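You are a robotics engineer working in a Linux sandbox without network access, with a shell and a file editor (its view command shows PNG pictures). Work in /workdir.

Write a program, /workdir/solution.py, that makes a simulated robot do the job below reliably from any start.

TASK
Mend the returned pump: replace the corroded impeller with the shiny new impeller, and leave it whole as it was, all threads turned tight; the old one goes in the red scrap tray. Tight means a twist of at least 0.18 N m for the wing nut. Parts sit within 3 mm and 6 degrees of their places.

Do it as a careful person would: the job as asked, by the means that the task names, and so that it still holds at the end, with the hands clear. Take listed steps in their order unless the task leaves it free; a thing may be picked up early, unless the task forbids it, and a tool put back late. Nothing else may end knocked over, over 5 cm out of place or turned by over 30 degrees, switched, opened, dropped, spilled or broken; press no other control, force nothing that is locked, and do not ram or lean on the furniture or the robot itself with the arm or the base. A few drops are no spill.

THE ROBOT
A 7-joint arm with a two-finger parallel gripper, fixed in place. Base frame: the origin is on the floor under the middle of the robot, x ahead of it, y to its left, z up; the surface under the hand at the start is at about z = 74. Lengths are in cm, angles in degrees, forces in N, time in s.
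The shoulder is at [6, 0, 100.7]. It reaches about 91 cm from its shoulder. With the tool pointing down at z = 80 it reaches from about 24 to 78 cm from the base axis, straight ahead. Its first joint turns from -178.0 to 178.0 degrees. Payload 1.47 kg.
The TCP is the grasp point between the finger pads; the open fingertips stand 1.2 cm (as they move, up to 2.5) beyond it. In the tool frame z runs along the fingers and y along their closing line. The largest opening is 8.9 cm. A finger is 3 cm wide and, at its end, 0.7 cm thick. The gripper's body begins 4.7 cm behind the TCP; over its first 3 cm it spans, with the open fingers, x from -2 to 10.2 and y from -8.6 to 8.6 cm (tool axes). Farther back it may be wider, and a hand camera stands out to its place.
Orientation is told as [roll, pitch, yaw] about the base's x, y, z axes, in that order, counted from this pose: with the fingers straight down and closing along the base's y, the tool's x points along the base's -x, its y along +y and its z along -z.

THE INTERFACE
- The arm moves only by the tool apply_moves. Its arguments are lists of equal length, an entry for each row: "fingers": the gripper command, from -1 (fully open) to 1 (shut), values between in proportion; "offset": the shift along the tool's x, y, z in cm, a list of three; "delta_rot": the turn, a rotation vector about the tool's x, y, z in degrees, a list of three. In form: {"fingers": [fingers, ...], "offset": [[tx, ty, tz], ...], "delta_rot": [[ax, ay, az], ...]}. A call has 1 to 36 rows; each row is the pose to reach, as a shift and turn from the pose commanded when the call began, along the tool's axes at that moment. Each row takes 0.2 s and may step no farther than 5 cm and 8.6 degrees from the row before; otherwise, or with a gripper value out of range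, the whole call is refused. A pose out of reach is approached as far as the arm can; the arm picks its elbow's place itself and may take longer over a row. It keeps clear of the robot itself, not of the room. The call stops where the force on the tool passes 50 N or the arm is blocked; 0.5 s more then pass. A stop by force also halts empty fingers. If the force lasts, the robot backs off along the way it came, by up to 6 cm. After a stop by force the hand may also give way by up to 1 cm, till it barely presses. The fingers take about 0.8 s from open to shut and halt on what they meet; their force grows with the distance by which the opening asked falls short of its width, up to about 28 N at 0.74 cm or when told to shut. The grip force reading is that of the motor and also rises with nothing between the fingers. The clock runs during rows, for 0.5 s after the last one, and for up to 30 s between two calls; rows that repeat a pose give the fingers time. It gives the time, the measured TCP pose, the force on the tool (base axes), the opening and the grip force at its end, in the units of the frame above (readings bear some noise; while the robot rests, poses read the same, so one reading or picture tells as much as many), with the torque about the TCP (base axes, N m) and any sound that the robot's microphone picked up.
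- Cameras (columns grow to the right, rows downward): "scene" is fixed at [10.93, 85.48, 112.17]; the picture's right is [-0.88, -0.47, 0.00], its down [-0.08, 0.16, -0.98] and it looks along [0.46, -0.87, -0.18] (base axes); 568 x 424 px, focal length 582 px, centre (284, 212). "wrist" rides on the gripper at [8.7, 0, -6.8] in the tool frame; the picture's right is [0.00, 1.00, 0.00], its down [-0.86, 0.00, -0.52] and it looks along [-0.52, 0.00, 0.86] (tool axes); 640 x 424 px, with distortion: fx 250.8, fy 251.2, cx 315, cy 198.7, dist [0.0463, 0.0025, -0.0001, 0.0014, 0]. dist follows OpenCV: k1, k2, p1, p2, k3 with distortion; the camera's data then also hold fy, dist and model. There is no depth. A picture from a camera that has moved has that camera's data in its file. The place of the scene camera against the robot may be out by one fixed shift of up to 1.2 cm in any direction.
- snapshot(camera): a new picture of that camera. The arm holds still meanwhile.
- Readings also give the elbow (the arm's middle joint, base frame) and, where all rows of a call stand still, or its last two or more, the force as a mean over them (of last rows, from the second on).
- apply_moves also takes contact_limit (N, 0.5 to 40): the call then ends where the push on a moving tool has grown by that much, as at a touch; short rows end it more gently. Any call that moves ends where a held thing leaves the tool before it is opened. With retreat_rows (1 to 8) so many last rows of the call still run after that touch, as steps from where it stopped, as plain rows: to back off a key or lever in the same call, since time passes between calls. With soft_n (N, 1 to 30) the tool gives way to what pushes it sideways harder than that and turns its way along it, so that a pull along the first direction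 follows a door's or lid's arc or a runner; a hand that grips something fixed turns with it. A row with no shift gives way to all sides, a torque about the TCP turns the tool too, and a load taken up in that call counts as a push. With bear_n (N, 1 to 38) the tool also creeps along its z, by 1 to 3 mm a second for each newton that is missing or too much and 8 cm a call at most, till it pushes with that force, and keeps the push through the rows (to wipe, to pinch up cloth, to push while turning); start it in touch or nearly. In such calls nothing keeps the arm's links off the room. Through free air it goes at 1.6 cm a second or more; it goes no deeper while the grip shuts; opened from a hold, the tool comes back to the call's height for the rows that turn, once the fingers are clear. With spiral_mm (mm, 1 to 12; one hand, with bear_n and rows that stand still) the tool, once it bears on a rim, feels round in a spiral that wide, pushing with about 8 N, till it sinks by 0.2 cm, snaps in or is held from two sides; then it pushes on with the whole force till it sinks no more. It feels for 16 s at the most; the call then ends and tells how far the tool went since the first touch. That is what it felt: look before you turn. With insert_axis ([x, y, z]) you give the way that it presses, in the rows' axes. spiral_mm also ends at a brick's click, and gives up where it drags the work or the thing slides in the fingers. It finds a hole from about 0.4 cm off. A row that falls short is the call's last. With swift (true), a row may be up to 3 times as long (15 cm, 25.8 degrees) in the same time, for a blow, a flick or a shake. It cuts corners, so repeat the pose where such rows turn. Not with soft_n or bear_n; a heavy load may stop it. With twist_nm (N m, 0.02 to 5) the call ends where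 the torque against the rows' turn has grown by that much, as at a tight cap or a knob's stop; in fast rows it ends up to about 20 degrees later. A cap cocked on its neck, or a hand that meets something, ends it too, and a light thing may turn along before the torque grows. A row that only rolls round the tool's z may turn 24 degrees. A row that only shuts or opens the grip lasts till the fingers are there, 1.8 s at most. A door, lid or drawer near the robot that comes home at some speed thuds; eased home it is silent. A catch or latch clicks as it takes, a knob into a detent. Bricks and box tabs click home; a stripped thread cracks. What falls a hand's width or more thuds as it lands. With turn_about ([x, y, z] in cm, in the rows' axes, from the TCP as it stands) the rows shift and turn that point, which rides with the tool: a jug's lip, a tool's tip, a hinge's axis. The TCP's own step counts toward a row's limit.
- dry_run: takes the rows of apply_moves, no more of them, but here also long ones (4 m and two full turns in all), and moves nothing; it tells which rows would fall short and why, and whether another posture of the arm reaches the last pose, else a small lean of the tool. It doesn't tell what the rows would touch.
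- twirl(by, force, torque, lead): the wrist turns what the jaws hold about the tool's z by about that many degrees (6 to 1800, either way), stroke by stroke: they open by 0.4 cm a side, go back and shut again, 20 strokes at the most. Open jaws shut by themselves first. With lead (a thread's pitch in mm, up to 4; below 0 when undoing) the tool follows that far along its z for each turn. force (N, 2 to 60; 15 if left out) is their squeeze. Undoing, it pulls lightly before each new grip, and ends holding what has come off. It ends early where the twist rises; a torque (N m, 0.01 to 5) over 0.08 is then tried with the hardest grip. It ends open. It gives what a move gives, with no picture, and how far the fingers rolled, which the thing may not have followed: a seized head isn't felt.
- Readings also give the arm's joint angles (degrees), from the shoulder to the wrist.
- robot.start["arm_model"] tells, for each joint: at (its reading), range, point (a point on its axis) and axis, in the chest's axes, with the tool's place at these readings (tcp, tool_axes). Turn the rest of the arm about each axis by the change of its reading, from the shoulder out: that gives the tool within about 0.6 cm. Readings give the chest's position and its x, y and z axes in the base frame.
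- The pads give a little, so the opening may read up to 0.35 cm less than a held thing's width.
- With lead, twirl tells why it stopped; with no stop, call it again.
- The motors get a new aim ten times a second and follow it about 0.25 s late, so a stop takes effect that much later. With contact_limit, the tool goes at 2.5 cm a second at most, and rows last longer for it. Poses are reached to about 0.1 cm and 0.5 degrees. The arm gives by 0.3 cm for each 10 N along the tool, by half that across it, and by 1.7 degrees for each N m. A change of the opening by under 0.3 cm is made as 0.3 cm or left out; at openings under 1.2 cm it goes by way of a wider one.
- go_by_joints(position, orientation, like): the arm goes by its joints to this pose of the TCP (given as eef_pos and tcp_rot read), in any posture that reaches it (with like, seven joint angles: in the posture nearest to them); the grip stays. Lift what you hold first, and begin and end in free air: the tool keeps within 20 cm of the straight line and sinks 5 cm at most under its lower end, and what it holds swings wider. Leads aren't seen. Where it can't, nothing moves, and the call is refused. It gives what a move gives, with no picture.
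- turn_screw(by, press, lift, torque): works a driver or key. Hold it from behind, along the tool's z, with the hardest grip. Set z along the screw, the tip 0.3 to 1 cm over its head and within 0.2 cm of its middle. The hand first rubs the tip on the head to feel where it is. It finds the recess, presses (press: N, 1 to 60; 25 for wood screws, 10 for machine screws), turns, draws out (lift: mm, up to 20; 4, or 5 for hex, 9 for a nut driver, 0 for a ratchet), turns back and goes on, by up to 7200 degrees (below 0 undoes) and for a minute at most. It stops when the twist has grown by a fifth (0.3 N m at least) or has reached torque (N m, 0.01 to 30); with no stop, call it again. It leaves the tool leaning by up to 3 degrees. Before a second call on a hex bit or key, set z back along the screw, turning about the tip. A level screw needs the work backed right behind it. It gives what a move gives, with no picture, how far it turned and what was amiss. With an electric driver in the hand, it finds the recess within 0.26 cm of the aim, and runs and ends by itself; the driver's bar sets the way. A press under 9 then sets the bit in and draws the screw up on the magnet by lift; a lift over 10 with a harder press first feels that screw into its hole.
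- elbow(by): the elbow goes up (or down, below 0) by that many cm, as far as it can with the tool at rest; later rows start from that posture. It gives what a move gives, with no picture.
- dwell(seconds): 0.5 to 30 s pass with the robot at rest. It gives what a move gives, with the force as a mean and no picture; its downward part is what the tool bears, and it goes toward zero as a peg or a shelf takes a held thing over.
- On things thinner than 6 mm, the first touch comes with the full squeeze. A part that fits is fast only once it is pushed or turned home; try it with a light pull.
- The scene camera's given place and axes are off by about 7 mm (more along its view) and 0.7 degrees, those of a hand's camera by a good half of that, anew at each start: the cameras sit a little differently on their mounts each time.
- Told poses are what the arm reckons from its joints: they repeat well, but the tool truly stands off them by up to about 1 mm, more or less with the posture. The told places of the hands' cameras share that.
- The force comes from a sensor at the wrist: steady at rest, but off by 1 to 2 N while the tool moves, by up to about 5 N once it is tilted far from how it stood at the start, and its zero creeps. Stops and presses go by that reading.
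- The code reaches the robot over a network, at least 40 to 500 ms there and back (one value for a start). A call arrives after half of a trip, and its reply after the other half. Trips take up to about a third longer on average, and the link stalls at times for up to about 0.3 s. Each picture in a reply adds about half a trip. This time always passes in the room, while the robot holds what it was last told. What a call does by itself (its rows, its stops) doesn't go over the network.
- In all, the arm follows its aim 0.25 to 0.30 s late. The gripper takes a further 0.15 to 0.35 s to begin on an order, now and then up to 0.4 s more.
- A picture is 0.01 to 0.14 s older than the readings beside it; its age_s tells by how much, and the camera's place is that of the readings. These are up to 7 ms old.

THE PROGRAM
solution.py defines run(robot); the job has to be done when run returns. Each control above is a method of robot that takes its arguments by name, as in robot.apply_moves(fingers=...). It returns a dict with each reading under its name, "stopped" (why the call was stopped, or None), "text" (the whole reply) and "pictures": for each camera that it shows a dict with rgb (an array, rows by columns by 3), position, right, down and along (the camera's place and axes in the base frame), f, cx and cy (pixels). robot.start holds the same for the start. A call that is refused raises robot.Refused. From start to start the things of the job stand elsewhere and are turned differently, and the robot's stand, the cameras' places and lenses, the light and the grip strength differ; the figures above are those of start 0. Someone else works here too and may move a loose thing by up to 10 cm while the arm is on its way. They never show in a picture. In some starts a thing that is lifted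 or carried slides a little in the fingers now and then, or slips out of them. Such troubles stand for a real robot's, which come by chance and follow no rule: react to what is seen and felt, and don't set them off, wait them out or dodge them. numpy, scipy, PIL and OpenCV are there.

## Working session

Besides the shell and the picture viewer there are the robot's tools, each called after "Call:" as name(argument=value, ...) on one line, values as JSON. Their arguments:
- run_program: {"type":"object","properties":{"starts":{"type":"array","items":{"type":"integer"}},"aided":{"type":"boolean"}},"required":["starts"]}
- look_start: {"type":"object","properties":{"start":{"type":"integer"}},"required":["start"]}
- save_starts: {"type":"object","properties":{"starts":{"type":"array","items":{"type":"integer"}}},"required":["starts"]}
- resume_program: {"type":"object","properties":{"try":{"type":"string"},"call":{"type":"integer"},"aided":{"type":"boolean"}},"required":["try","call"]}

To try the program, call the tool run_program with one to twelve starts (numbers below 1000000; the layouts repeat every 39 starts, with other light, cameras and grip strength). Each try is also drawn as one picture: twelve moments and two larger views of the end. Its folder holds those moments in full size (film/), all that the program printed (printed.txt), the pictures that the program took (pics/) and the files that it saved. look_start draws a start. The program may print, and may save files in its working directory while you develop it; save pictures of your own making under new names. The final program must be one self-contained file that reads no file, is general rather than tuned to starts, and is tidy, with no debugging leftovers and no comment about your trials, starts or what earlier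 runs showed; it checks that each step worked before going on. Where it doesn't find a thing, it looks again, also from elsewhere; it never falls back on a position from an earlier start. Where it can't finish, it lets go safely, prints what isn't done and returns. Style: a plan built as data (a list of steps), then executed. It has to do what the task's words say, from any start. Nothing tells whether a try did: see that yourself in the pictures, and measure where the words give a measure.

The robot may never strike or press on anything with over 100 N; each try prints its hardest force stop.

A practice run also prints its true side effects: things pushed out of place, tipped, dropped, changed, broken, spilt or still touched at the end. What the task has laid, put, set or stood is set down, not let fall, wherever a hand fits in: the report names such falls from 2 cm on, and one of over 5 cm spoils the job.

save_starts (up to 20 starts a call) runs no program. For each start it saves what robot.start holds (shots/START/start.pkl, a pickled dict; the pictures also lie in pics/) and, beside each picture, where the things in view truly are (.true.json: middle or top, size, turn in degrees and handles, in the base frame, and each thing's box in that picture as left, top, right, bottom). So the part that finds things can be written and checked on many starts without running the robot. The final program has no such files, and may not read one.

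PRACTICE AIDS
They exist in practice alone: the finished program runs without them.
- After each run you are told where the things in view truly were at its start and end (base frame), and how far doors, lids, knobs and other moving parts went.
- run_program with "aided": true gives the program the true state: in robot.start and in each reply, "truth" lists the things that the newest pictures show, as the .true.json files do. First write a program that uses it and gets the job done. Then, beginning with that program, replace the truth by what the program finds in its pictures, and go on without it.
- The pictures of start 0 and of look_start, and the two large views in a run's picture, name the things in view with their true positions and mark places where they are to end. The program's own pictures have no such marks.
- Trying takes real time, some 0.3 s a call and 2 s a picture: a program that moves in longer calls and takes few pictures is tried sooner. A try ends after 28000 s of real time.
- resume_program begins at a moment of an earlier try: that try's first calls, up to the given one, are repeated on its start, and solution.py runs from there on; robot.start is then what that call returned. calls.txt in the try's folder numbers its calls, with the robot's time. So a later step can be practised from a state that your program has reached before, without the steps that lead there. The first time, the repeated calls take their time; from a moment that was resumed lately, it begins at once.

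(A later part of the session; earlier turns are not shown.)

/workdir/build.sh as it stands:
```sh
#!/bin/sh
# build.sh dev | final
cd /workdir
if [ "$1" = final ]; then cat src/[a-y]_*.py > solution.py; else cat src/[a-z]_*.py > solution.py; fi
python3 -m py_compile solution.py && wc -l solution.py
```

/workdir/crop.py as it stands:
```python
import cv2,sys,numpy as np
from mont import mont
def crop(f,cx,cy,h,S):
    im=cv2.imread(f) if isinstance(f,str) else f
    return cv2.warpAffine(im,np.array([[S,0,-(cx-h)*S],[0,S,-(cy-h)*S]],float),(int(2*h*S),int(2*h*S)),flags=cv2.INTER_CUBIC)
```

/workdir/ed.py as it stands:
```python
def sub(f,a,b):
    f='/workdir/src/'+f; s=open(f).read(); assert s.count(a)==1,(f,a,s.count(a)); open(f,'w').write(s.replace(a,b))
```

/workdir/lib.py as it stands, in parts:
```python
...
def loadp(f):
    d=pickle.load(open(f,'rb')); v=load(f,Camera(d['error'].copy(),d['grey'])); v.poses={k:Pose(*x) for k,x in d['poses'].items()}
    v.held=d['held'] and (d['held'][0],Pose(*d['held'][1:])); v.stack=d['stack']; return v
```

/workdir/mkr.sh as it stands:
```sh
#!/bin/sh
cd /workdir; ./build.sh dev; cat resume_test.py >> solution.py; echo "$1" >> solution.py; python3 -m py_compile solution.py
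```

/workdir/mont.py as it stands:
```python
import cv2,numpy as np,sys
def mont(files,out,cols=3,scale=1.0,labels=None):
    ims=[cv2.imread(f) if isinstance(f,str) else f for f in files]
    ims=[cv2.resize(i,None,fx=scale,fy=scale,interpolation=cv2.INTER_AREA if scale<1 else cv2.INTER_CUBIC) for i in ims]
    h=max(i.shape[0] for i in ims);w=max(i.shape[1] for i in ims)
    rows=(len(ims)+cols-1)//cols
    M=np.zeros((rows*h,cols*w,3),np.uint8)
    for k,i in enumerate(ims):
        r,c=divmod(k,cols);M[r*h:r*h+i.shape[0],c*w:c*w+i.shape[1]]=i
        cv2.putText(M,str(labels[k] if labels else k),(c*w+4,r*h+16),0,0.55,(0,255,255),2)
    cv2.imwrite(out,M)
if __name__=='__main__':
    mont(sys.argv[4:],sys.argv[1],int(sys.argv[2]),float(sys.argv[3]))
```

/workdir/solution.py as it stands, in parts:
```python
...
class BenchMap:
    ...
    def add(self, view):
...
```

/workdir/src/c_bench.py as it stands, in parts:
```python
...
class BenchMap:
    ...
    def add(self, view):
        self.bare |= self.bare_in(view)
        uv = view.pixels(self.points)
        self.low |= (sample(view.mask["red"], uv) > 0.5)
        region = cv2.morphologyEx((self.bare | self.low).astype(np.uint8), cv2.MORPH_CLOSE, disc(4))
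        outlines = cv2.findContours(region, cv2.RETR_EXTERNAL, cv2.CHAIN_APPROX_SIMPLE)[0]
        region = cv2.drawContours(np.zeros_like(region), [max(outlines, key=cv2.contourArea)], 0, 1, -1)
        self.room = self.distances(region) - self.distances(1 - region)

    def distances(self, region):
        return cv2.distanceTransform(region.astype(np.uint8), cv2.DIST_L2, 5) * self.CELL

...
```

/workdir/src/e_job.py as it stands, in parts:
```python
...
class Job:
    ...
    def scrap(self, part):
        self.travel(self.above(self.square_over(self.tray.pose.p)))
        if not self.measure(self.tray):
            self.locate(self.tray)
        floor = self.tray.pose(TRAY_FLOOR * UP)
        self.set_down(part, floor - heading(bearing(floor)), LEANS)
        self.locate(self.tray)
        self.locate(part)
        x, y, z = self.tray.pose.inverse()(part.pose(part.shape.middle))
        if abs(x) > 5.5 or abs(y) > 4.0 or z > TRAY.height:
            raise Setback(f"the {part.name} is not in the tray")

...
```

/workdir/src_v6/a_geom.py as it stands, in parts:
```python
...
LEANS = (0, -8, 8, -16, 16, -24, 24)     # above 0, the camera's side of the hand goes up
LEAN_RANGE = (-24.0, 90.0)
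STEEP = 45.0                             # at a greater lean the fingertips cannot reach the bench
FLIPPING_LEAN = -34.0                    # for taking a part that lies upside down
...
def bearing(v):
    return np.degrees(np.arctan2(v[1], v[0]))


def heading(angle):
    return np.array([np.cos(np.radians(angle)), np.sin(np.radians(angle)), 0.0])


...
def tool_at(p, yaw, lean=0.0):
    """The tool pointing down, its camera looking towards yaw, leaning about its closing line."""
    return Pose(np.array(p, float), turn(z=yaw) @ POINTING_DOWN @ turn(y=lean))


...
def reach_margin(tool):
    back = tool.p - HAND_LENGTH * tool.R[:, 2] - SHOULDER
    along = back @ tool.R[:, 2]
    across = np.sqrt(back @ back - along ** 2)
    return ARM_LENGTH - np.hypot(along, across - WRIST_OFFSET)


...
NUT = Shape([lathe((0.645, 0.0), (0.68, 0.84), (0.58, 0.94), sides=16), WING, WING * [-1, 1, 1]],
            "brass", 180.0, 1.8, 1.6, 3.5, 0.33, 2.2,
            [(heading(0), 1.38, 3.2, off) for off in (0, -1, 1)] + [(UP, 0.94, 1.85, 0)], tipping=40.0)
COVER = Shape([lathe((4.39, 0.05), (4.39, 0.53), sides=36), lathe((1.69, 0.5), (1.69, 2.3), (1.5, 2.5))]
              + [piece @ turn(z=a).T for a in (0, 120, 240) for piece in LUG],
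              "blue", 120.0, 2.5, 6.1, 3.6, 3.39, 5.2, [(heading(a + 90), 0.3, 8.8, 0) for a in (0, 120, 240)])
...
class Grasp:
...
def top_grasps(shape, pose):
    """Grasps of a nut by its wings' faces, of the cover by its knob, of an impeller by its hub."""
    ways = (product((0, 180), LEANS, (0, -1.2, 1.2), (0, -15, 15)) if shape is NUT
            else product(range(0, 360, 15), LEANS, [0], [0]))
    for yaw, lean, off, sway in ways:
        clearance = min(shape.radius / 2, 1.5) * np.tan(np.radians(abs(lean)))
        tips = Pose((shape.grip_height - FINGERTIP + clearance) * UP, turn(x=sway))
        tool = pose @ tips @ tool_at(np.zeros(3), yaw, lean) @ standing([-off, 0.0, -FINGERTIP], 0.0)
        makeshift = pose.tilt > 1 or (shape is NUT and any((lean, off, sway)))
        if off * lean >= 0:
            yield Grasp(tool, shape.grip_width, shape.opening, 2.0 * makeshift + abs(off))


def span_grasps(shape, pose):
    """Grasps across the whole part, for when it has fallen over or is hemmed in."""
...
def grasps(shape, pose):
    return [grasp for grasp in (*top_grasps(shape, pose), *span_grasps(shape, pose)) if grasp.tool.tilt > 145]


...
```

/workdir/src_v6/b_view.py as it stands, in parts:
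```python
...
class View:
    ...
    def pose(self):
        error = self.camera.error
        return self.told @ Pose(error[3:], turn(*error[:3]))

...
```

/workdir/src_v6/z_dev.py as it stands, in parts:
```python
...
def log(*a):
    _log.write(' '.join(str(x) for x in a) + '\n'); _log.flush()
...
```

```bash
cd /workdir && python3 dd.py 037 26; python3 mkover.py 026_start72 4 new 10 0 7
```

```text
037_start72
   D0 cover r=0.7 -> r=1.0 z=8.9 tilt=0 p003 fit0.86/z7.6/t0 OK
   D1 cover r=4.7 -> r=12.8 z=1.3 tilt=180 p005 fit0.96/z2.4/t0 fit0.94/z2.4/t0 G(t16,w8.8) park fit0.97/z2.4/t0 fit0.96/z2.4/t0 G(t146,w8.8) park fit0.98/z-0.1/t0 fit0.96/z-0.1/t0 G(t0,w3.4) OK
   D2 cover r=3.8 -> r=3.0 z=9.8 tilt=16 p022 fit0.63/z8.6/t13 G(t7,w3.4) park fit0.95/z-0.1/t0 G(t0,w3.4) OK
   D3 cover r=0.9 -> r=1.4 z=8.9 tilt=0 p029 fit0.88/z7.5/t0 G(t0,w3.4) OK
   D4 cover r=3.4 -> r=7.3 z=4.8 tilt=64 p032 fit0.85/z4.7/t63 !p Setback('the cover cannot be reached')#182 fit0.90/z4.7/t64 !p Setback('the cover cannot be reached')#189 fit0.88/z4.7/t64 !p Setback('the cover cannot be reached')#195 fit0.72/z4.7/t64 !p Setback('the cover cannot be reached')#202 fit0.89/z4.8/t64 !p Setback('the cover cannot be reached')#208 fit0.86/z4.7/t64 !p Setback('the cover cannot be reached')#215 fit0.55/z4.9/t61 exF fit0.79/z4.7/t63 !p Setback('the cover cannot be reached')#227 fit0.89/z4.7/t64 !p Setback('the cover cannot be reached')#234 fit0.89/z4.7/t63 !p Setback('the cover cannot be reached')#240 fit0.89/z4.7/t64 !p Setback('the cover cannot be reached')#247 fit0.89/z4.7/t64 !p Setback('the cover cannot be reached')#253 fit0.88/z4.6/t63 ... !p Setback('the cover cannot be reached')#271
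1580 solution.py
resume 026_start72 call 339
```

Call:
resume_program(try="026_start72", call=339, aided=true)

```text
start 72: the program ran to its end; ended at 1131 s after 274 calls; force stops 0; side effects: none; picture: runs/038_start72/film.png
truly, at the start (base frame, cm): shiny new impeller middle [53.3, -15.3, 75.1], turned 155.0 degrees; impeller cover middle [61.1, -5.0, 82.8], turned -90.0 degrees; wing nut middle [64.7, -9.6, 83.1], turned -90.0 degrees; wing nut middle [64.7, -0.4, 83.1], turned -90.0 degrees; wing nut middle [56.7, -5.0, 83.1], turned -90.0 degrees; scrap top [63.0, -29.0, 74.4], turned -87.0 degrees
truly, at the end (base frame, cm): shiny new impeller middle [76.9, -8.8, 77.0], turned 6.0 degrees; impeller cover middle [41.8, -6.8, 75.3], turned -100.0 degrees; wing nut middle [58.7, 12.1, 74.9], turned 105.0 degrees; wing nut middle [66.2, 24.2, 74.9], turned -111.0 degrees; wing nut middle [51.2, 8.6, 74.9], turned 105.0 degrees; corroded impeller middle [62.2, -28.6, 75.5], turned -145.0 degrees; scrap top [63.0, -29.0, 74.4], turned -87.0 degrees
Stopped at 't': the new impeller was not found.
Not done: t; t; t; t; t.
```

```bash
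cd /workdir && python3 dd.py 038 26
```

```text
038_start72
   D0 new impeller r=6.6 -> r=17.6 z=1.1 tilt=0 p003 exF fit0.94/z-0.1/t0 G(t0,w2.2) OK
   D1 new impeller r=0.6 -> r=3.4 z=9.1 tilt=121 p009 fit0.53/z9.7/t121 exF fit0.58/z9.6/t120 G(t8,w5.9) park fit0.94/z-0.1/t0 fit0.96/z-0.1/t0 G(t0,w2.2) OK
   D2 new impeller r=5.6 -> r=18.8 z=1.1 tilt=0 p021 exF fit0.99/z-0.1/t0 G(t0,w2.2) OK
   D3 new impeller r=3.8 -> r=3.5 z=9.5 tilt=17 p027 fit0.85/z8.3/t17 G(t2,w2.2) park fit0.90/z-0.1/t0 G(t0,w2.2) OK
   D4 new impeller r=3.0 -> r=2.8 z=9.3 tilt=30 p034 fit0.72/z8.3/t34 G(t11,w2.2) park fit0.92/z-0.1/t0 G(t0,w2.2) OK
   D5 new impeller r=2.6 -> r=15.3 z=3.0 tilt=57 p041 exF fit0.13/z-0.1/t0 exF fit0.20/z11.3/t121 exF fit0.08/z12.0/t136 exF fit0.29/z5.7/t122 fit0.32/z2.6/t119 exF exF fit0.15/z-0.1/t0 exF fit0.21/z11.7/t131 exF !ailure('the new impeller was not found')#273
```

```bash
cd /workdir; grep -n -E "SNAP|fit_part \[|>>> examine" runs/038_start72/log.txt | sed -n '/p041/,$p' | sed -E "s/\('(impell|wing|red sc|scrap|corrod)[^)]*\)//g; s/  +/ /g" | cut -c1-90 | head -24; cat > t10.py <<'E'
from lib import *
ims=[]
for k in (43,44,45,46):
    v=loadp(f'runs/038_start72/p{k:03d}.pkl'); ims+= [v.bgr]
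mont(ims,'v/a.png',2,0.8)
E
python3 t10.py
```

```text
435: #207 SNAP p041 ('shiny ', [76.9, -8.8, 77.0], 6.0, 57) 
438: #210 SNAP p042 ('shiny ', [76.9, -8.8, 77.0], 6.0, 57) 
441: #212 SNAP p043 ('shiny ', [76.9, -8.8, 77.0], 6.0, 57) 
443: #214 SNAP p044 ('shiny ', [76.9, -8.8, 77.0], 6.0, 57) 
445: #216 SNAP p045 ('shiny ', [76.9, -8.8, 77.0], 6.0, 57) 
448: #219 SNAP p046 ('shiny ', [76.9, -8.8, 77.0], 6.0, 57) 
450: #221 SNAP p047 ('shiny ', [76.9, -8.8, 77.0], 6.0, 57) 
451:>>> examine new impeller [ 44.68 -69.27 74.92]
453: #223 SNAP p048 ('shiny ', [76.9, -8.8, 77.0], 6.0, 57) 
456: #226 SNAP p049 ('shiny ', [76.9, -8.8, 77.0], 6.0, 57) 
468:<<<< fit_part [0.13,P(46.89,-71.06,73.92 y0.0 t0.0)]
471: #228 SNAP p050 ('shiny ', [76.9, -8.8, 77.0], 6.0, 57) 
472:>>> examine new impeller [18.96 20.83 74.92]
474: #230 SNAP p051 ('shiny ', [76.9, -8.8, 77.0], 6.0, 57) 
476: #232 SNAP p052 ('shiny ', [76.9, -8.8, 77.0], 6.0, 57) 
488:<<<< fit_part [0.20,P(15.08,26.82,85.28 y-22.9 t121.3)]
492: #235 SNAP p053 ('shiny ', [76.9, -8.8, 77.0], 6.0, 57) 
494: #237 SNAP p054 ('shiny ', [76.9, -8.8, 77.0], 6.0, 57) 
495:>>> examine new impeller [17.83 27.53 74.92]
497: #239 SNAP p055 ('shiny ', [76.9, -8.8, 77.0], 6.0, 57) 
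499: #241 SNAP p056 ('shiny ', [76.9, -8.8, 77.0], 6.0, 57) 
511:<<<< fit_part [0.08,P(14.54,31.33,86.05 y3.0 t135.8)]
513:>>> examine new impeller [12.45 22.82 74.92]
515: #243 SNAP p057 ('shiny ', [76.9, -8.8, 77.0], 6.0, 57) 
```

View /workdir/v/a.png

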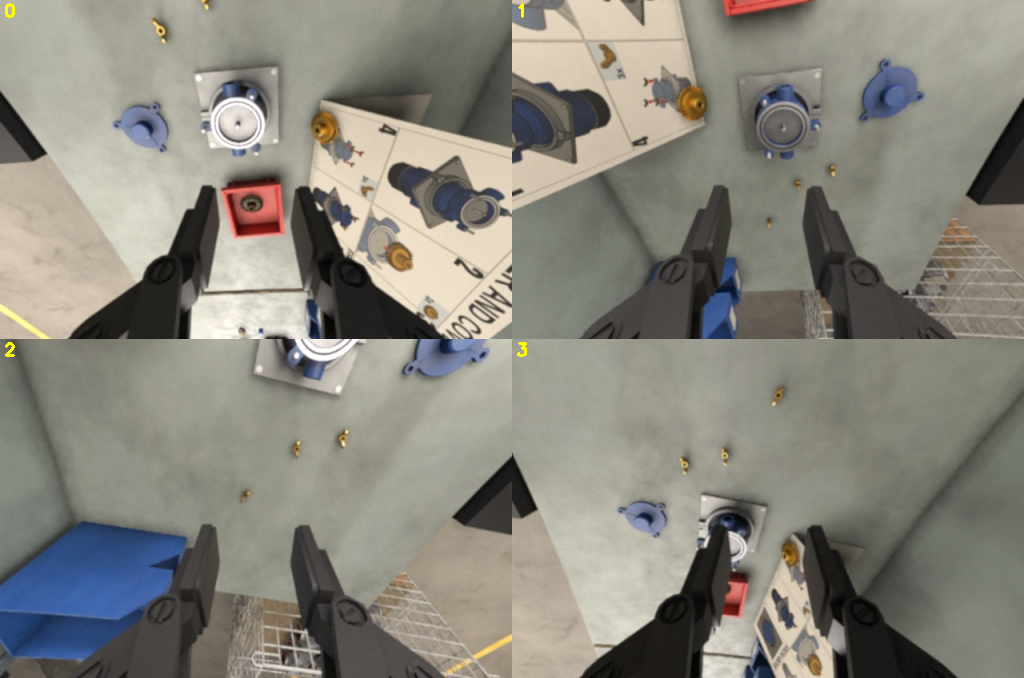

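```bash
cd /workdir && python3 - <<'E'
from ed import sub
sub('a_geom.py','''    return [grasp for grasp in (*top_grasps(shape, pose), *span_grasps(shape, pose)) if grasp.tool.tilt > 145]
''','''    """All grasps for which the hand need not lean too far."""
    steepest = 55.0 if shape is COVER else 35.0
    return [grasp for grasp in (*top_grasps(shape, pose), *span_grasps(shape, pose))
            if grasp.tool.tilt > 180 - steepest]
''')
sub('c_bench.py','''        self.room = self.distances(region) - self.distances(1 - region)
''','''        self.room = np.minimum(self.distances(region) - self.distances(1 - region), self.HALF - self.from_middle)
''')
E
grep -n -B3 -A8 "DROP cover r=3.4" runs/037_start72/log.txt | cut -c1-130; sed -n '512,518p' runs/037_start72/calls.txt | cut -c1-120; tail -1 runs/037_start72/calls.txt | cut -c1-100
```

```text
363-    #176 apply 1  t 957.9 [59.16, -6.78, 89.36] [-0.1, -0.1, 126.0] F [-0.3, -0.3, -0.2] T 0.01 E 127 gap 5.36 0.0 J [9, 17, -
364-    #177 dwell 0 {'seconds': 2.0} t 960.5 [59.17, -6.78, 89.38] [-0.1, -0.1, 126.0] F [-0.2, -0.3, -0.3] T 0.01 E 127 gap 5.36
365-    #178 apply 2  t 961.5 [59.19, -6.78, 92.43] [-0.1, -0.1, 126.0] F [-0.3, -0.2, -0.3] T 0.01 E 127 gap 5.36 0.1 J [9, 15, -
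366:DROP cover r=3.4
367-> carry cover . .
368->> locate cover
369->>> examine cover [59.17 -6.81 85.78]
370-    #179 apply 7  t 963.6 [59.19, -6.1, 93.93] [-0.2, 0.0, 83.5] F [-0.2, -0.1, -0.2] T 0.01 E 127 gap 5.36 0.0 J [14, 14, -23
371-    #180 SNAP p032 ('shiny ', [53.3, -15.3, 75.1], 155.0, 0) ('impell', [56.7, -9.9, 78.8], -83.0, 64) ('wing n', [58.7, 12.1,
372-    #181 apply 24  t 969.2 [59.09, -7.42, 93.92] [-0.1, 0.0, -96.6] F [-0.1, -0.3, -0.5] T 0.01 E 127 gap 5.36 0.1 J [-4, 14, 
373-    #182 SNAP p033 ('shiny ', [53.3, -15.3, 75.1], 155.0, 0) ('impell', [56.7, -9.9, 78.8], -83.0, 64) ('wing n', [58.7, 12.1,
374-<<<<< rated [0.28,P(58.01,-11.03,73.92 y103.5 t0.0)]
512 954.2 s apply_moves
513 955.0 s apply_moves
514 956.7 s apply_moves
515 957.9 s apply_moves
516 960.5 s dwell
517 961.5 s apply_moves
518 963.6 s apply_moves
611 1186.5 s apply_moves
```

```bash
cd /workdir && P=$(python3 - <<'E'
import re
L=open('runs/026_start72/log.txt').read(); H=L[:L.index('> carry new impeller')]; print(int(re.findall(r'SNAP p(\d+)',H)[-1]))
E
) && ./mkr.sh "SEED=1
def setup(job):
    restore(job,'026_start72',$P); job.cover.pose=standing([59.17,-6.81,85.78],0.); job.old.mounted=False
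def STEPS(job, drop, first): return [('r',setup,(job,)),('t',first,(job.cover,))]"
```

```text
1583 solution.py
```

Call:
resume_program(try="037_start72", call=517, aided=true)

```text
start 72: the program ran to its end; ended at 1036 s after 37 calls; force stops 0; side effects: rw cover is still touched; picture: runs/039_start72/film.png
truly, at the start (base frame, cm): shiny new impeller middle [53.3, -15.3, 75.1], turned 155.0 degrees; impeller cover middle [61.1, -5.0, 82.8], turned -90.0 degrees; wing nut middle [64.7, -9.6, 83.1], turned -90.0 degrees; wing nut middle [64.7, -0.4, 83.1], turned -90.0 degrees; wing nut middle [56.7, -5.0, 83.1], turned -90.0 degrees; scrap top [63.0, -29.0, 74.4], turned -87.0 degrees
truly, at the end (base frame, cm): shiny new impeller middle [53.3, -15.3, 75.1], turned 155.0 degrees; impeller cover middle [42.6, -23.6, 76.7], turned -121.0 degrees; wing nut middle [58.7, 12.1, 74.9], turned 105.0 degrees; wing nut middle [51.2, 8.6, 74.9], turned 105.0 degrees; corroded impeller middle [62.2, -28.6, 75.5], turned -145.0 degrees; scrap top [63.0, -29.0, 74.4], turned -87.0 degrees; red scrap tray middle [63.0, -29.0, 76.0], turned -87.0 degrees; leaflet middle [85.5, -25.4, 87.3], turned -92.0 degrees
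The pump is mended.
```

```bash
cd /workdir && python3 dd.py 039 30
```

```text
039_start72
   D0 cover r=0 -> r=7.3 z=4.8 tilt=64 p000 fit0.83/z4.6/t63 G(t138,w3.4) park fit0.95/z-0.1/t0 G(t0,w3.4) OK
```

```bash
cd /workdir && cp -r src src_v7 && ./build.sh final && awk 'length>120{print FILENAME": "FNR}' solution.py; python3 - <<'E'
import ast,re,collections
s=open('/workdir/solution.py').read(); t=ast.parse(s)
words=collections.Counter(re.findall(r'[A-Za-z_]\w*',s))
defs=set()
for n in ast.walk(t):
    if isinstance(n,(ast.FunctionDef,ast.ClassDef)): defs.add(n.name)
    if isinstance(n,ast.Name) and isinstance(n.ctx,ast.Store): defs.add(n.id)
    if isinstance(n,ast.Attribute) and isinstance(n.ctx,ast.Store): defs.add(n.attr)
    if isinstance(n,ast.alias): defs.add(n.asname or n.name)
print('once:',[d for d in defs if words[d]<2 and not d.startswith('__')])
for f in ast.walk(t):
    if isinstance(f,ast.FunctionDef):
        st={n.id for n in ast.walk(f) if isinstance(n,ast.Name) and isinstance(n.ctx,ast.Store)}|{a.arg for a in f.args.args}
        ld={n.id for n in ast.walk(f) if isinstance(n,ast.Name) and isinstance(n.ctx,ast.Load)}
        u=st-ld-{'_','self'}
        if u: print(f.name,u)
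attrs={n.attr for n in ast.walk(t) if isinstance(n,ast.Attribute) and isinstance(n.ctx,ast.Store)}-{n.attr for n in ast.walk(t) if isinstance(n,ast.Attribute) and isinstance(n.ctx,ast.Load)}
print('attrs never read',attrs)
E
grep -n -E "open\(|print\(|truth|pickle" solution.py; ./build.sh dev
```

```text
1516 solution.py
once: ['run']
attrs never read set()
1513:            print(f"Stopped at '{name}': {trouble}.")
1514:            print("Not done: " + "; ".join(step[0] for step in steps[index:]) + ".")
1516:    print("The pump is mended.")
1583 solution.py
```

Call:
run_program(starts=[75,76,77,78,79,80,81,82,83,84,85,86], aided=false)

```text
start 75: the program ran to its end; ended at 1380 s after 724 calls; force stops 0; side effects: none; picture: runs/040_start75/film.png
truly, at the start (base frame, cm): shiny new impeller middle [54.1, 6.1, 75.1], turned -85.0 degrees; impeller cover middle [71.2, 5.0, 82.8], turned -90.0 degrees; wing nut middle [74.7, 0.4, 83.1], turned -90.0 degrees; wing nut middle [74.7, 9.6, 83.1], turned -90.0 degrees; wing nut middle [66.7, 5.0, 83.1], turned -90.0 degrees; scrap top [73.0, -19.0, 74.4], turned -87.0 degrees
truly, at the end (base frame, cm): impeller cover middle [71.1, 5.0, 82.8], turned -90.0 degrees; wing nut middle [74.6, 0.4, 83.1], turned 101.0 degrees; wing nut middle [74.7, 9.6, 83.1], turned 108.0 degrees; wing nut middle [66.7, 5.0, 83.1], turned 97.0 degrees; corroded impeller middle [71.8, -18.8, 75.5], turned -171.0 degrees; scrap top [73.0, -19.0, 74.4], turned -87.0 degrees; red scrap tray middle [73.0, -19.0, 76.0], turned -87.0 degrees; leaflet middle [96.2, -13.7, 87.3], turned -83.0 degrees
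The pump is mended.

start 76: the program ran to its end; ended at 1329 s after 635 calls; force stops 0; side effects: none; picture: runs/040_start76/film.png
truly, at the start (base frame, cm): shiny new impeller middle [70.4, 22.2, 75.1], turned -128.0 degrees; impeller cover middle [71.2, 10.0, 82.8], turned -90.0 degrees; wing nut middle [74.7, 5.4, 83.1], turned -90.0 degrees; wing nut middle [74.7, 14.6, 83.1], turned -90.0 degrees; wing nut middle [66.7, 10.0, 83.1], turned -90.0 degrees; scrap top [73.0, -14.0, 74.4], turned -87.0 degrees; red scrap tray middle [73.0, -14.0, 76.0], turned -87.0 degrees
truly, at the end (base frame, cm): impeller cover middle [71.2, 9.9, 82.8], turned -90.0 degrees; wing nut middle [74.7, 5.4, 83.1], turned 106.0 degrees; wing nut middle [74.7, 14.6, 83.1], turned -68.0 degrees; wing nut middle [66.7, 10.0, 83.1], turned -76.0 degrees; corroded impeller middle [71.9, -13.7, 75.5], turned -172.0 degrees; scrap top [73.0, -14.0, 74.4], turned -87.0 degrees; red scrap tray middle [73.0, -14.0, 76.0], turned -87.0 degrees; leaflet middle [98.2, -2.4, 87.3], turned -101.0 degrees
The pump is mended.

start 77: the program ran to its end; ended at 1808 s after 813 calls; force stops 0; side effects: none; picture: runs/040_start77/film.png
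truly, at the start (base frame, cm): shiny new impeller middle [53.5, -31.4, 75.1], turned 44.0 degrees; impeller cover middle [50.3, -43.2, 82.8], turned -135.0 degrees; wing nut middle [49.5, -49.0, 83.1], turned -135.0 degrees; wing nut middle [56.0, -42.5, 83.1], turned -135.0 degrees; wing nut middle [47.2, -40.1, 83.1], turned -135.0 degrees; scrap top [34.6, -61.5, 74.4], turned -132.0 degrees; red scrap tray middle [34.6, -61.5, 76.0], turned -132.0 degrees
truly, at the end (base frame, cm): impeller cover middle [50.4, -43.3, 82.8], turned -135.0 degrees; wing nut middle [49.5, -49.0, 83.1], turned 58.0 degrees; wing nut middle [56.0, -42.5, 83.1], turned -114.0 degrees; wing nut middle [47.2, -40.1, 83.1], turned 39.0 degrees; red scrap tray middle [34.6, -61.6, 76.0], turned -132.0 degrees; leaflet middle [62.3, -68.1, 87.3], turned -152.0 degrees
The pump is mended.

start 78: the program ran to its end; ended at 1320 s after 677 calls; force stops 0; side effects: none; picture: runs/040_start78/film.png
truly, at the start (base frame, cm): shiny new impeller middle [70.1, 5.8, 75.1], turned 61.0 degrees; impeller cover middle [66.1, -5.0, 82.8], turned -90.0 degrees; wing nut middle [69.6, -9.6, 83.1], turned -90.0 degrees; wing nut middle [69.6, -0.4, 83.1], turned -90.0 degrees; wing nut middle [61.7, -5.0, 83.1], turned -90.0 degrees; scrap top [68.0, -29.0, 74.4], turned -87.0 degrees; red scrap tray middle [68.0, -29.0, 76.0], turned -87.0 degrees
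truly, at the end (base frame, cm): impeller cover middle [66.2, -5.0, 82.8], turned -90.0 degrees; wing nut middle [69.6, -9.6, 83.1], turned 103.0 degrees; wing nut middle [69.6, -0.4, 83.1], turned 105.0 degrees; wing nut middle [61.7, -5.0, 83.1], turned 105.0 degrees; corroded impeller middle [67.2, -28.7, 75.5], turned -146.0 degrees; red scrap tray middle [68.0, -29.0, 76.0], turned -87.0 degrees
The pump is mended.

start 79: the program ran to its end; ended at 757 s after 407 calls; force stops 0; side effects: none; picture: runs/040_start79/film.png
truly, at the start (base frame, cm): shiny new impeller middle [76.1, 24.3, 75.1], turned 118.0 degrees; impeller cover middle [61.2, 15.0, 82.8], turned -90.0 degrees; wing nut middle [64.7, 10.4, 83.1], turned -90.0 degrees; wing nut middle [64.7, 19.6, 83.1], turned -90.0 degrees; wing nut middle [56.7, 15.0, 83.1], turned -90.0 degrees; scrap top [63.0, -9.0, 74.4], turned -87.0 degrees
truly, at the end (base frame, cm): shiny new impeller middle [84.5, 22.8, 75.1], turned 118.0 degrees; impeller cover middle [41.6, 13.0, 75.3], turned -89.0 degrees; wing nut middle [50.5, 2.2, 74.9], turned -90.0 degrees; wing nut middle [61.9, 32.6, 74.9], turned -60.0 degrees; wing nut middle [47.4, 24.6, 74.9], turned -60.0 degrees; corroded impeller middle [61.8, -8.8, 75.5], turned -164.0 degrees; scrap top [63.0, -9.0, 74.4], turned -87.0 degrees; leaflet middle [86.6, -5.8, 87.3], turned -72.0 degrees; red scrap tray middle [63.0, -9.0, 76.0], turned -87.0 degrees
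Stopped at 'fit the new impeller': the new impeller cannot be reached.
Not done: fit the new impeller; put the cover back; screw on wing nut 1; screw on wing nut 2; screw on wing nut 3; take the hand clear.

start 80: the program ran to its end; ended at 1376 s after 681 calls; force stops 0; side effects: none; picture: runs/040_start80/film.png
truly, at the start (base frame, cm): shiny new impeller middle [51.5, 9.3, 75.1], turned 71.0 degrees; impeller cover middle [71.2, 10.0, 82.8], turned -90.0 degrees; wing nut middle [74.7, 5.4, 83.1], turned -90.0 degrees; wing nut middle [74.7, 14.6, 83.1], turned -90.0 degrees; wing nut middle [66.7, 10.0, 83.1], turned -90.0 degrees; scrap top [73.0, -14.0, 74.4], turned -87.0 degrees; red scrap tray middle [73.0, -14.0, 76.0], turned -87.0 degrees
truly, at the end (base frame, cm): impeller cover middle [71.2, 10.1, 82.8], turned -90.0 degrees; wing nut middle [74.7, 5.4, 83.1], turned 88.0 degrees; wing nut middle [74.7, 14.6, 83.1], turned 112.0 degrees; wing nut middle [66.7, 10.0, 83.1], turned -73.0 degrees; corroded impeller middle [72.3, -14.0, 75.5], turned 172.0 degrees; red scrap tray middle [73.0, -14.0, 76.0], turned -87.0 degrees; leaflet middle [99.4, -0.3, 87.3], turned -96.0 degrees
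The pump is mended.

start 81: the program ran to its end; ended at 1304 s after 708 calls; force stops 0; side effects: none; picture: runs/040_start81/film.png
truly, at the start (base frame, cm): shiny new impeller middle [64.4, 17.4, 75.1], turned -125.0 degrees; impeller cover middle [66.1, 0.0, 82.8], turned -90.0 degrees; wing nut middle [69.6, -4.6, 83.1], turned -90.0 degrees; wing nut middle [69.7, 4.6, 83.1], turned -90.0 degrees; wing nut middle [61.7, 0.0, 83.1], turned -90.0 degrees; scrap top [68.0, -24.0, 74.4], turned -87.0 degrees
truly, at the end (base frame, cm): impeller cover middle [66.1, 0.0, 82.8], turned -90.0 degrees; wing nut middle [69.6, -4.6, 83.1], turned 103.0 degrees; wing nut middle [69.7, 4.6, 83.1], turned -71.0 degrees; wing nut middle [61.7, 0.0, 83.1], turned 108.0 degrees; corroded impeller middle [66.9, -23.6, 75.5], turned -146.0 degrees; scrap top [68.0, -24.0, 74.4], turned -87.0 degrees; red scrap tray middle [68.0, -24.0, 76.0], turned -87.0 degrees; leaflet middle [89.7, -19.1, 87.3], turned -94.0 degrees
The pump is mended.

start 82: the program ran to its end; ended at 1274 s after 671 calls; force stops 0; side effects: none; picture: runs/040_start82/film.png
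truly, at the start (base frame, cm): shiny new impeller middle [42.4, -11.7, 75.1], turned -130.0 degrees; impeller cover middle [61.2, 5.0, 82.8], turned -90.0 degrees; wing nut middle [64.7, 0.4, 83.1], turned -90.0 degrees; wing nut middle [64.7, 9.6, 83.1], turned -90.0 degrees; wing nut middle [56.7, 5.0, 83.1], turned -90.0 degrees; scrap top [63.0, -19.0, 74.4], turned -87.0 degrees
truly, at the end (base frame, cm): impeller cover middle [61.1, 4.9, 82.8], turned -90.0 degrees; wing nut middle [64.7, 0.4, 83.1], turned 103.0 degrees; wing nut middle [64.7, 9.6, 83.1], turned 111.0 degrees; wing nut middle [56.7, 5.0, 83.1], turned 109.0 degrees; corroded impeller middle [61.9, -18.7, 75.5], turned -155.0 degrees; red scrap tray middle [63.0, -19.0, 76.0], turned -87.0 degrees
The pump is mended.

start 83: the program ran to its end; ended at 1460 s after 723 calls; force stops 0; side effects: none; picture: runs/040_start83/film.png
truly, at the start (base frame, cm): shiny new impeller middle [59.0, 23.7, 75.1], turned 94.0 degrees; impeller cover middle [61.2, 10.0, 82.8], turned -90.0 degrees; wing nut middle [64.7, 5.4, 83.1], turned -90.0 degrees; wing nut middle [64.7, 14.6, 83.1], turned -90.0 degrees; wing nut middle [56.7, 10.0, 83.1], turned -90.0 degrees; scrap top [63.0, -14.0, 74.4], turned -87.0 degrees
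truly, at the end (base frame, cm): impeller cover middle [61.1, 9.9, 82.8], turned -90.0 degrees; wing nut middle [64.7, 5.4, 83.1], turned 110.0 degrees; wing nut middle [64.7, 14.6, 83.1], turned -71.0 degrees; wing nut middle [56.7, 10.0, 83.1], turned -76.0 degrees; corroded impeller middle [62.0, -13.8, 75.5], turned -159.0 degrees; scrap top [63.0, -14.0, 74.4], turned -87.0 degrees; red scrap tray middle [63.0, -14.0, 76.0], turned -87.0 degrees; leaflet middle [89.5, -6.9, 87.3], turned -99.0 degrees
The pump is mended.

start 84: the program ran to its end; ended at 1345 s after 651 calls; force stops 0; side effects: none; picture: runs/040_start84/film.png
truly, at the start (base frame, cm): shiny new impeller middle [63.9, 15.9, 75.1], turned -43.0 degrees; impeller cover middle [71.1, 0.0, 82.8], turned -90.0 degrees; wing nut middle [74.6, -4.6, 83.1], turned -90.0 degrees; wing nut middle [74.7, 4.6, 83.1], turned -90.0 degrees; wing nut middle [66.7, 0.0, 83.1], turned -90.0 degrees; scrap top [73.0, -24.0, 74.4], turned -87.0 degrees
truly, at the end (base frame, cm): impeller cover middle [71.1, 0.0, 82.8], turned -90.0 degrees; wing nut middle [74.6, -4.6, 83.1], turned 103.0 degrees; wing nut middle [74.7, 4.6, 83.1], turned -68.0 degrees; wing nut middle [66.7, 0.0, 83.1], turned 103.0 degrees; corroded impeller middle [71.8, -23.7, 75.5], turned -150.0 degrees; scrap top [73.0, -24.0, 74.4], turned -87.0 degrees; red scrap tray middle [73.0, -24.0, 76.0], turned -87.0 degrees; leaflet middle [94.9, -22.8, 87.3], turned -86.0 degrees
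The pump is mended.

start 85: the program ran to its end; ended at 1340 s after 663 calls; force stops 0; side effects: none; picture: runs/040_start85/film.png
truly, at the start (base frame, cm): shiny new impeller middle [41.3, 25.9, 75.1], turned 46.0 degrees; impeller cover middle [61.2, 10.0, 82.8], turned -90.0 degrees; wing nut middle [64.7, 5.4, 83.1], turned -90.0 degrees; wing nut middle [64.7, 14.6, 83.1], turned -90.0 degrees; wing nut middle [56.7, 10.0, 83.1], turned -90.0 degrees; scrap top [63.0, -14.0, 74.4], turned -87.0 degrees
truly, at the end (base frame, cm): impeller cover middle [61.2, 10.0, 82.8], turned -90.0 degrees; wing nut middle [64.7, 5.4, 83.1], turned 106.0 degrees; wing nut middle [64.7, 14.6, 83.1], turned -70.0 degrees; wing nut middle [56.7, 10.0, 83.1], turned -74.0 degrees; corroded impeller middle [62.2, -13.8, 75.5], turned -159.0 degrees; red scrap tray middle [63.0, -14.0, 76.0], turned -87.0 degrees; leaflet middle [85.4, -2.8, 87.3], turned -91.0 degrees
The pump is mended.

start 86: the program ran to its end; ended at 1497 s after 694 calls; force stops 0; side effects: none; picture: runs/040_start86/film.png
truly, at the start (base frame, cm): shiny new impeller middle [68.1, -29.2, 75.1], turned -134.0 degrees; impeller cover middle [57.4, -36.2, 82.8], turned -135.0 degrees; wing nut middle [56.6, -41.9, 83.1], turned -135.0 degrees; wing nut middle [63.1, -35.4, 83.1], turned -135.0 degrees; wing nut middle [54.2, -33.0, 83.1], turned -135.0 degrees; scrap top [41.7, -54.4, 74.4], turned -132.0 degrees
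truly, at the end (base frame, cm): impeller cover middle [57.5, -36.2, 82.8], turned -135.0 degrees; wing nut middle [56.6, -41.9, 83.1], turned -120.0 degrees; wing nut middle [63.1, -35.4, 83.1], turned -117.0 degrees; wing nut middle [54.2, -33.0, 83.1], turned -122.0 degrees; corroded impeller middle [41.1, -53.8, 75.5], turned 152.0 degrees; scrap top [41.7, -54.4, 74.4], turned -132.0 degrees; red scrap tray middle [41.7, -54.4, 76.0], turned -132.0 degrees; leaflet middle [59.1, -68.3, 87.3], turned -146.0 degrees
The pump is mended.
```

```bash
cd /workdir && ls runs/040_start79 | grep -v pkl; python3 dig.py 040 14 | grep -v " spiral$" | cut -c1-260; grep -E "^<+ (examine|measure) .*" runs/040_start79/log.txt | cut -c1-80 | awk '{print $2,$3,$4}' | sed -n '1,4p;12,16p'; grep -A3 -E "^>+ examine corroded" runs/040_start77/log.txt | head -1; grep -E "^<+ (examine|fit_part)" runs/040_start77/log.txt | sed -n '5,12p'; python3 - <<'E'
from lib import *
for lean in (0,8,16,24,32,40,48,56,64,72):
    r=70
    while reach_margin(tool_at([r,0,74+1.0+2.5*np.cos(np.radians(lean))+1.5*np.sin(np.radians(lean))+2],180,lean))>0: r+=0.1
    print(lean,round(r+2.5*np.sin(np.radians(lean)),1),end=' | ')
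E
```

```text
calls.txt
film
film.png
log.txt
pics
printed.txt
solution.py
040_start75 The pump is mended.
     [carry wing nut 1 . .] LEFT #429 t 840.9 [71.15, 14.65, 89.46] thud
     [carry wing nut 1 . .] #429 !! screw_on Setback('a part slipped out of the fingers')
     [carry wing nut 1 . .] #439 <<< measure False P(71.56,14.5
     [carry wing nut 1 . .] #439 !! pick_up Setback('the wing nut 1 is not where it was seen')
040_start76 The pump is mended.
040_start77 The pump is mended.
     [carry corroded impelle] LEFT #326 t 698.5 [33.99, -60.8, 79.37]
     [carry corroded impelle] #326 !!! set_down Setback('a part slipped out of the fingers')
     [carry new impeller . .] #479 !! fit_impeller Setback('the new impeller does not go home')
     [carry wing nut 1 . .] LEFT #560 t 1277.3 [62.83, -31.15, 89.48] thud
     [carry wing nut 1 . .] #560 !! screw_on Setback('a part slipped out of the fingers')
040_start78 The pump is mended.
     [carry new impeller . .] #345 <<< measure False P(70.15,5.75
     [carry new impeller . .] #345 !! pick_up Setback('the new impeller is not where it was seen')
040_start79 Stopped at 'fit the new impeller': the new impeller cannot b
     [carry new impeller . .] #321 <<< measure False P(76.03,24.4
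     [carry new impeller . .] #321 !! pick_up Setback('the new impeller is not where it was seen')
     [carry new impeller . .] #333 !!! best_grasp Setback('the new impeller cannot be reached')
     [carry new impeller . .] #339 !!! best_grasp Setback('the new impeller cannot be reached')
     [carry new impeller . .] #345 !!! best_grasp Setback('the new impeller cannot be reached')
     [carry new impeller . .] #351 !!! best_grasp Setback('the new impeller cannot be reached')
     [carry new impeller . .] #357 !!! best_grasp Setback('the new impeller cannot be reached')
     [carry new impeller . .] #363 !!! best_grasp Setback('the new impeller cannot be reached')
     [carry new impeller . .] #369 !!! best_grasp Setback('the new impeller cannot be reached')
     [carry new impeller . .] #375 !!! best_grasp Setback('the new impeller cannot be reached')
     [carry new impeller . .] #381 !!! best_grasp Setback('the new impeller cannot be reached')
     [carry new impeller . .] #387 !!! best_grasp Setback('the new impeller cannot be reached')
     [carry new impeller . .] #393 !!! best_grasp Setback('the new impeller cannot be reached')
     [carry new impeller . .] #399 !!! best_grasp Setback('the new impeller cannot be reached')
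040_start80 The pump is mended.
     [carry new impeller . .] #333 <<< measure False P(51.67,9.16
     [carry new impeller . .] #333 !! pick_up Setback('the new impeller is not where it was seen')
040_start81 The pump is mended.
040_start82 The pump is mended.
040_start83 The pump is mended.
     [carry cover . .] #436 <<< measure False P(39.26,28.9
     [carry cover . .] #436 !! pick_up Setback('the cover is not where it was seen')
040_start84 The pump is mended.
040_start85 The pump is mended.
     [carry wing nut 1 . .] LEFT #410 t 848.4 [63.79, 27.26, 89.42]
     [carry wing nut 1 . .] #410 !! screw_on Setback('a part slipped out of the fingers')
040_start86 The pump is mended.
     [carry wing nut 3 . .] #575 !! screw_on Setback('the wing nut 3 did not go onto its stud')
     [carry wing nut 3 . .] #604 !! screw_on Setback('the wing nut 3 did not go onto its stud')
examine True P(62.89,-9.00,73.98
examine True P(76.03,24.39,73.98
measure True P(61.82,32.70,73.98
measure True P(47.35,24.64,73.98
examine True P(84.40,22.85,73.98
examine True P(84.44,22.89,73.98
examine True P(84.42,22.88,73.98
examine True P(84.42,22.88,73.98
examine True P(84.43,22.88,73.98
>>> examine corroded impeller [ 33.97 -60.81  75.85]
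<<<< fit_part [0.82,P(33.95,-60.76,74.31 y0.0 t0.0)]
<<< examine True P(33.95,-60.76,74.31 y0.0 t0.0)
<<<<< fit_part [0.95,P(34.54,-61.76,73.94 y47.9 t0.0)]
<<<< examine True P(34.54,-61.76,73.94 y47.9 t0.0)
<<<<< fit_part [0.82,P(34.14,-61.04,74.26 y0.0 t0.0)]
<<<< examine True P(34.14,-61.04,74.26 y0.0 t0.0)
<<<< fit_part [0.97,P(53.44,-31.55,73.94 y0.0 t0.0)]
<<< examine True P(53.44,-31.55,73.94 y0.0 t0.0)
0 77.2 | 8 80.9 | 16 84.5 | 24 87.6 | 32 90.4 | 40 92.6 | 48 94.2 | 56 95.0 | 64 95.0 | 72 94.3 | 
```

View /workdir/runs/040_start79/film.png

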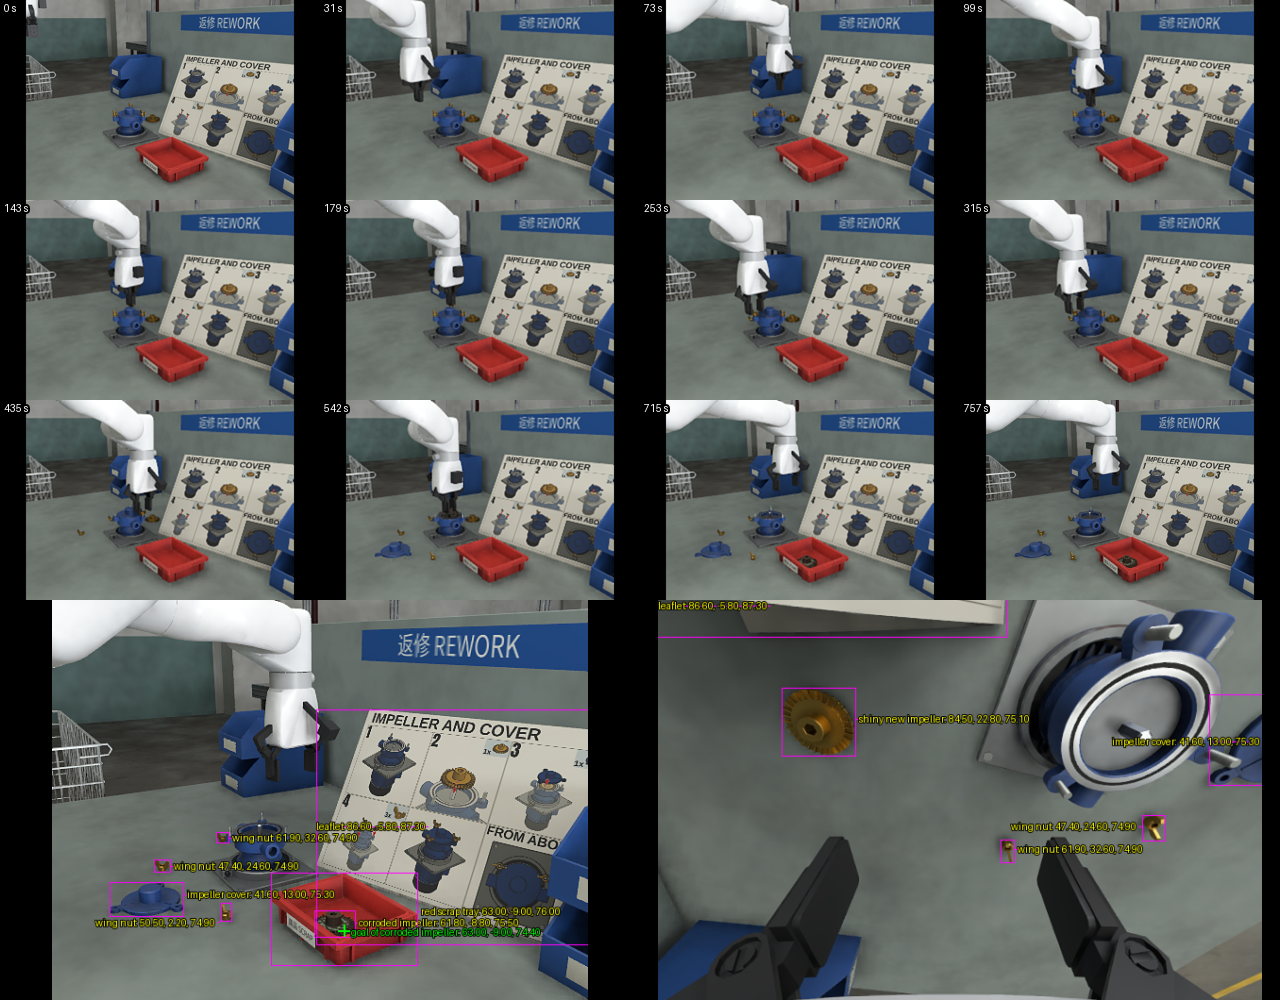

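```bash
cd /workdir && python3 - <<'E'
from ed import sub
sub('a_geom.py','''LEAN_RANGE = (-24.0, 90.0)
''','''REACHING_LEANS = (32, 40)                # for what lies too far out for those
LEAN_RANGE = (-24.0, 90.0)
''')
sub('a_geom.py','''    ways = (product((0, 180), LEANS, (0, -1.2, 1.2), (0, -15, 15)) if shape is NUT
            else product(range(0, 360, 15), LEANS, [0], [0]))
    for yaw, lean, off, sway in ways:
        clearance = min(shape.radius / 2, 1.5) * np.tan(np.radians(abs(lean)))
''','''    if shape is NUT:
        ways = [way for way in product((0, 180), LEANS, (0, -1.2, 1.2), (0, -15, 15)) if way[1] * way[2] >= 0]
    else:
        yaws = range(0, 360, 15)
        ways = [*product(yaws, LEANS, [0], [0]), *product(yaws, REACHING_LEANS, [-0.9], [0])]
    for yaw, lean, off, sway in ways:
        overhang = min(shape.radius / 2, 1.5) + min(0.0, off * np.sign(lean))
        clearance = overhang * np.tan(np.radians(abs(lean)))
''')
sub('a_geom.py','''        makeshift = pose.tilt > 1 or (shape is NUT and any((lean, off, sway)))
        if off * lean >= 0:
            yield Grasp(tool, shape.grip_width, shape.opening, 2.0 * makeshift + abs(off))
''','''        makeshift = any((pose.tilt > 1, off, sway, shape is NUT and lean))
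        yield Grasp(tool, shape.grip_width, shape.opening, 2.0 * makeshift + abs(off))
''')
sub('a_geom.py','''    steepest = 55.0 if shape is COVER else 35.0
''','''    steepest = 55.0 if shape is COVER or pose.tilt < 1 else 35.0
''')
sub('e_job.py','''heading(bearing(floor)), LEANS)''','''heading(bearing(floor)), LEANS + REACHING_LEANS)''')
E
python3 - <<'E'
import glob,re,numpy as np,collections
rs=[];mv=collections.Counter()
for f in glob.glob('runs/0*_start*/log.txt'):
    L=open(f).read()
    m=re.search(r'> locate new impeller.*?<< examine True P\(([-\d.]+),([-\d.]+)',L,re.S)
    if m and 'find_pump' in L: rs.append(round(np.hypot(float(m[1]),float(m[2])),1))
    for w in re.findall(r"pick_up Setback\('the (\w+ \w+)",L): mv[w]+=1
    mv['tray']+=len(re.findall(r'>+ measure scrap tray\n(?:.*\n){1,5}?<+ measure False',L))
print(sorted(set(rs))[-8:],len(rs),mv)
E
./lg.sh 040_start77 425 500 150 | grep -v -E "SNAP|probe$|look_into" | sed -E 's/ J \[[^]]*\]//; s/ E [0-9]+//' | grep -E "^[<>!]|STOP" | head -60
```

```text
[np.float64(79.1), np.float64(79.8), np.float64(80.0), np.float64(80.1), np.float64(80.7), np.float64(80.8), np.float64(83.3), np.float64(83.4)] 84 Counter({'fingers missed': 62, 'hand met': 50, 'wing nut': 19, 'new impeller': 18, 'cover cannot': 14, 'tray': 8, 'cover is': 5})
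>>>> close_on new impeller 2.21
>>> work_along new impeller 83.66
>>> let_go new impeller
>>> probe [ 50.82 -44.02 80.64] 82.84
<<< probe 82.81
<<< hexagon_yaw -10.95
>>> grasp_mounted new impeller
>>>> close_on new impeller 2.21
>>> work_along new impeller 83.67
>>> let_go new impeller
>>> probe [ 50.82 -44.02 80.64] 82.84
 #462 apply 36 {cl: 2.5} [50.89, -44.0, 85.27] [0.0, 0.0, -135.3] F [-0.8, 0.8, 0.6] T -0.01 gap 0.0 21.0 STOP 
<<< probe 82.81
<<< hexagon_yaw -9.79
>>> grasp_mounted new impeller
>>>> close_on new impeller 2.21
>>> work_along new impeller 83.67
!! fit_impeller Setback('the new impeller does not go home')
>> recover new impeller
>>> let_go new impeller
>> locate new impeller
<<<< fit_part [0.85,P(50.84,-44.01,80.68 y0.0 t0.0)]
<<< examine True P(50.84,-44.01,80.68 y0.0 t0.0)
>> pull_off new impeller
>>> grasp_mounted new impeller
>>>> close_on new impeller 2.21
>>> work_along new impeller 86.24
>>> lift new impeller
>> fit_impeller new impeller
>>> offer new impeller 1.70
<<< offer P(50.78,-44.07,84.14 y49.2 t0.1) P(50.82,-44.02,80.68 y-15.4 t0.0)
 #500 apply 30 {cl: 4} [50.77, -44.09, 85.87] [-0.1, -0.1, 49.1] F [-1.2, 1.2, 0.1] T 0.0 gap 2.2 28.0 STOP row
```

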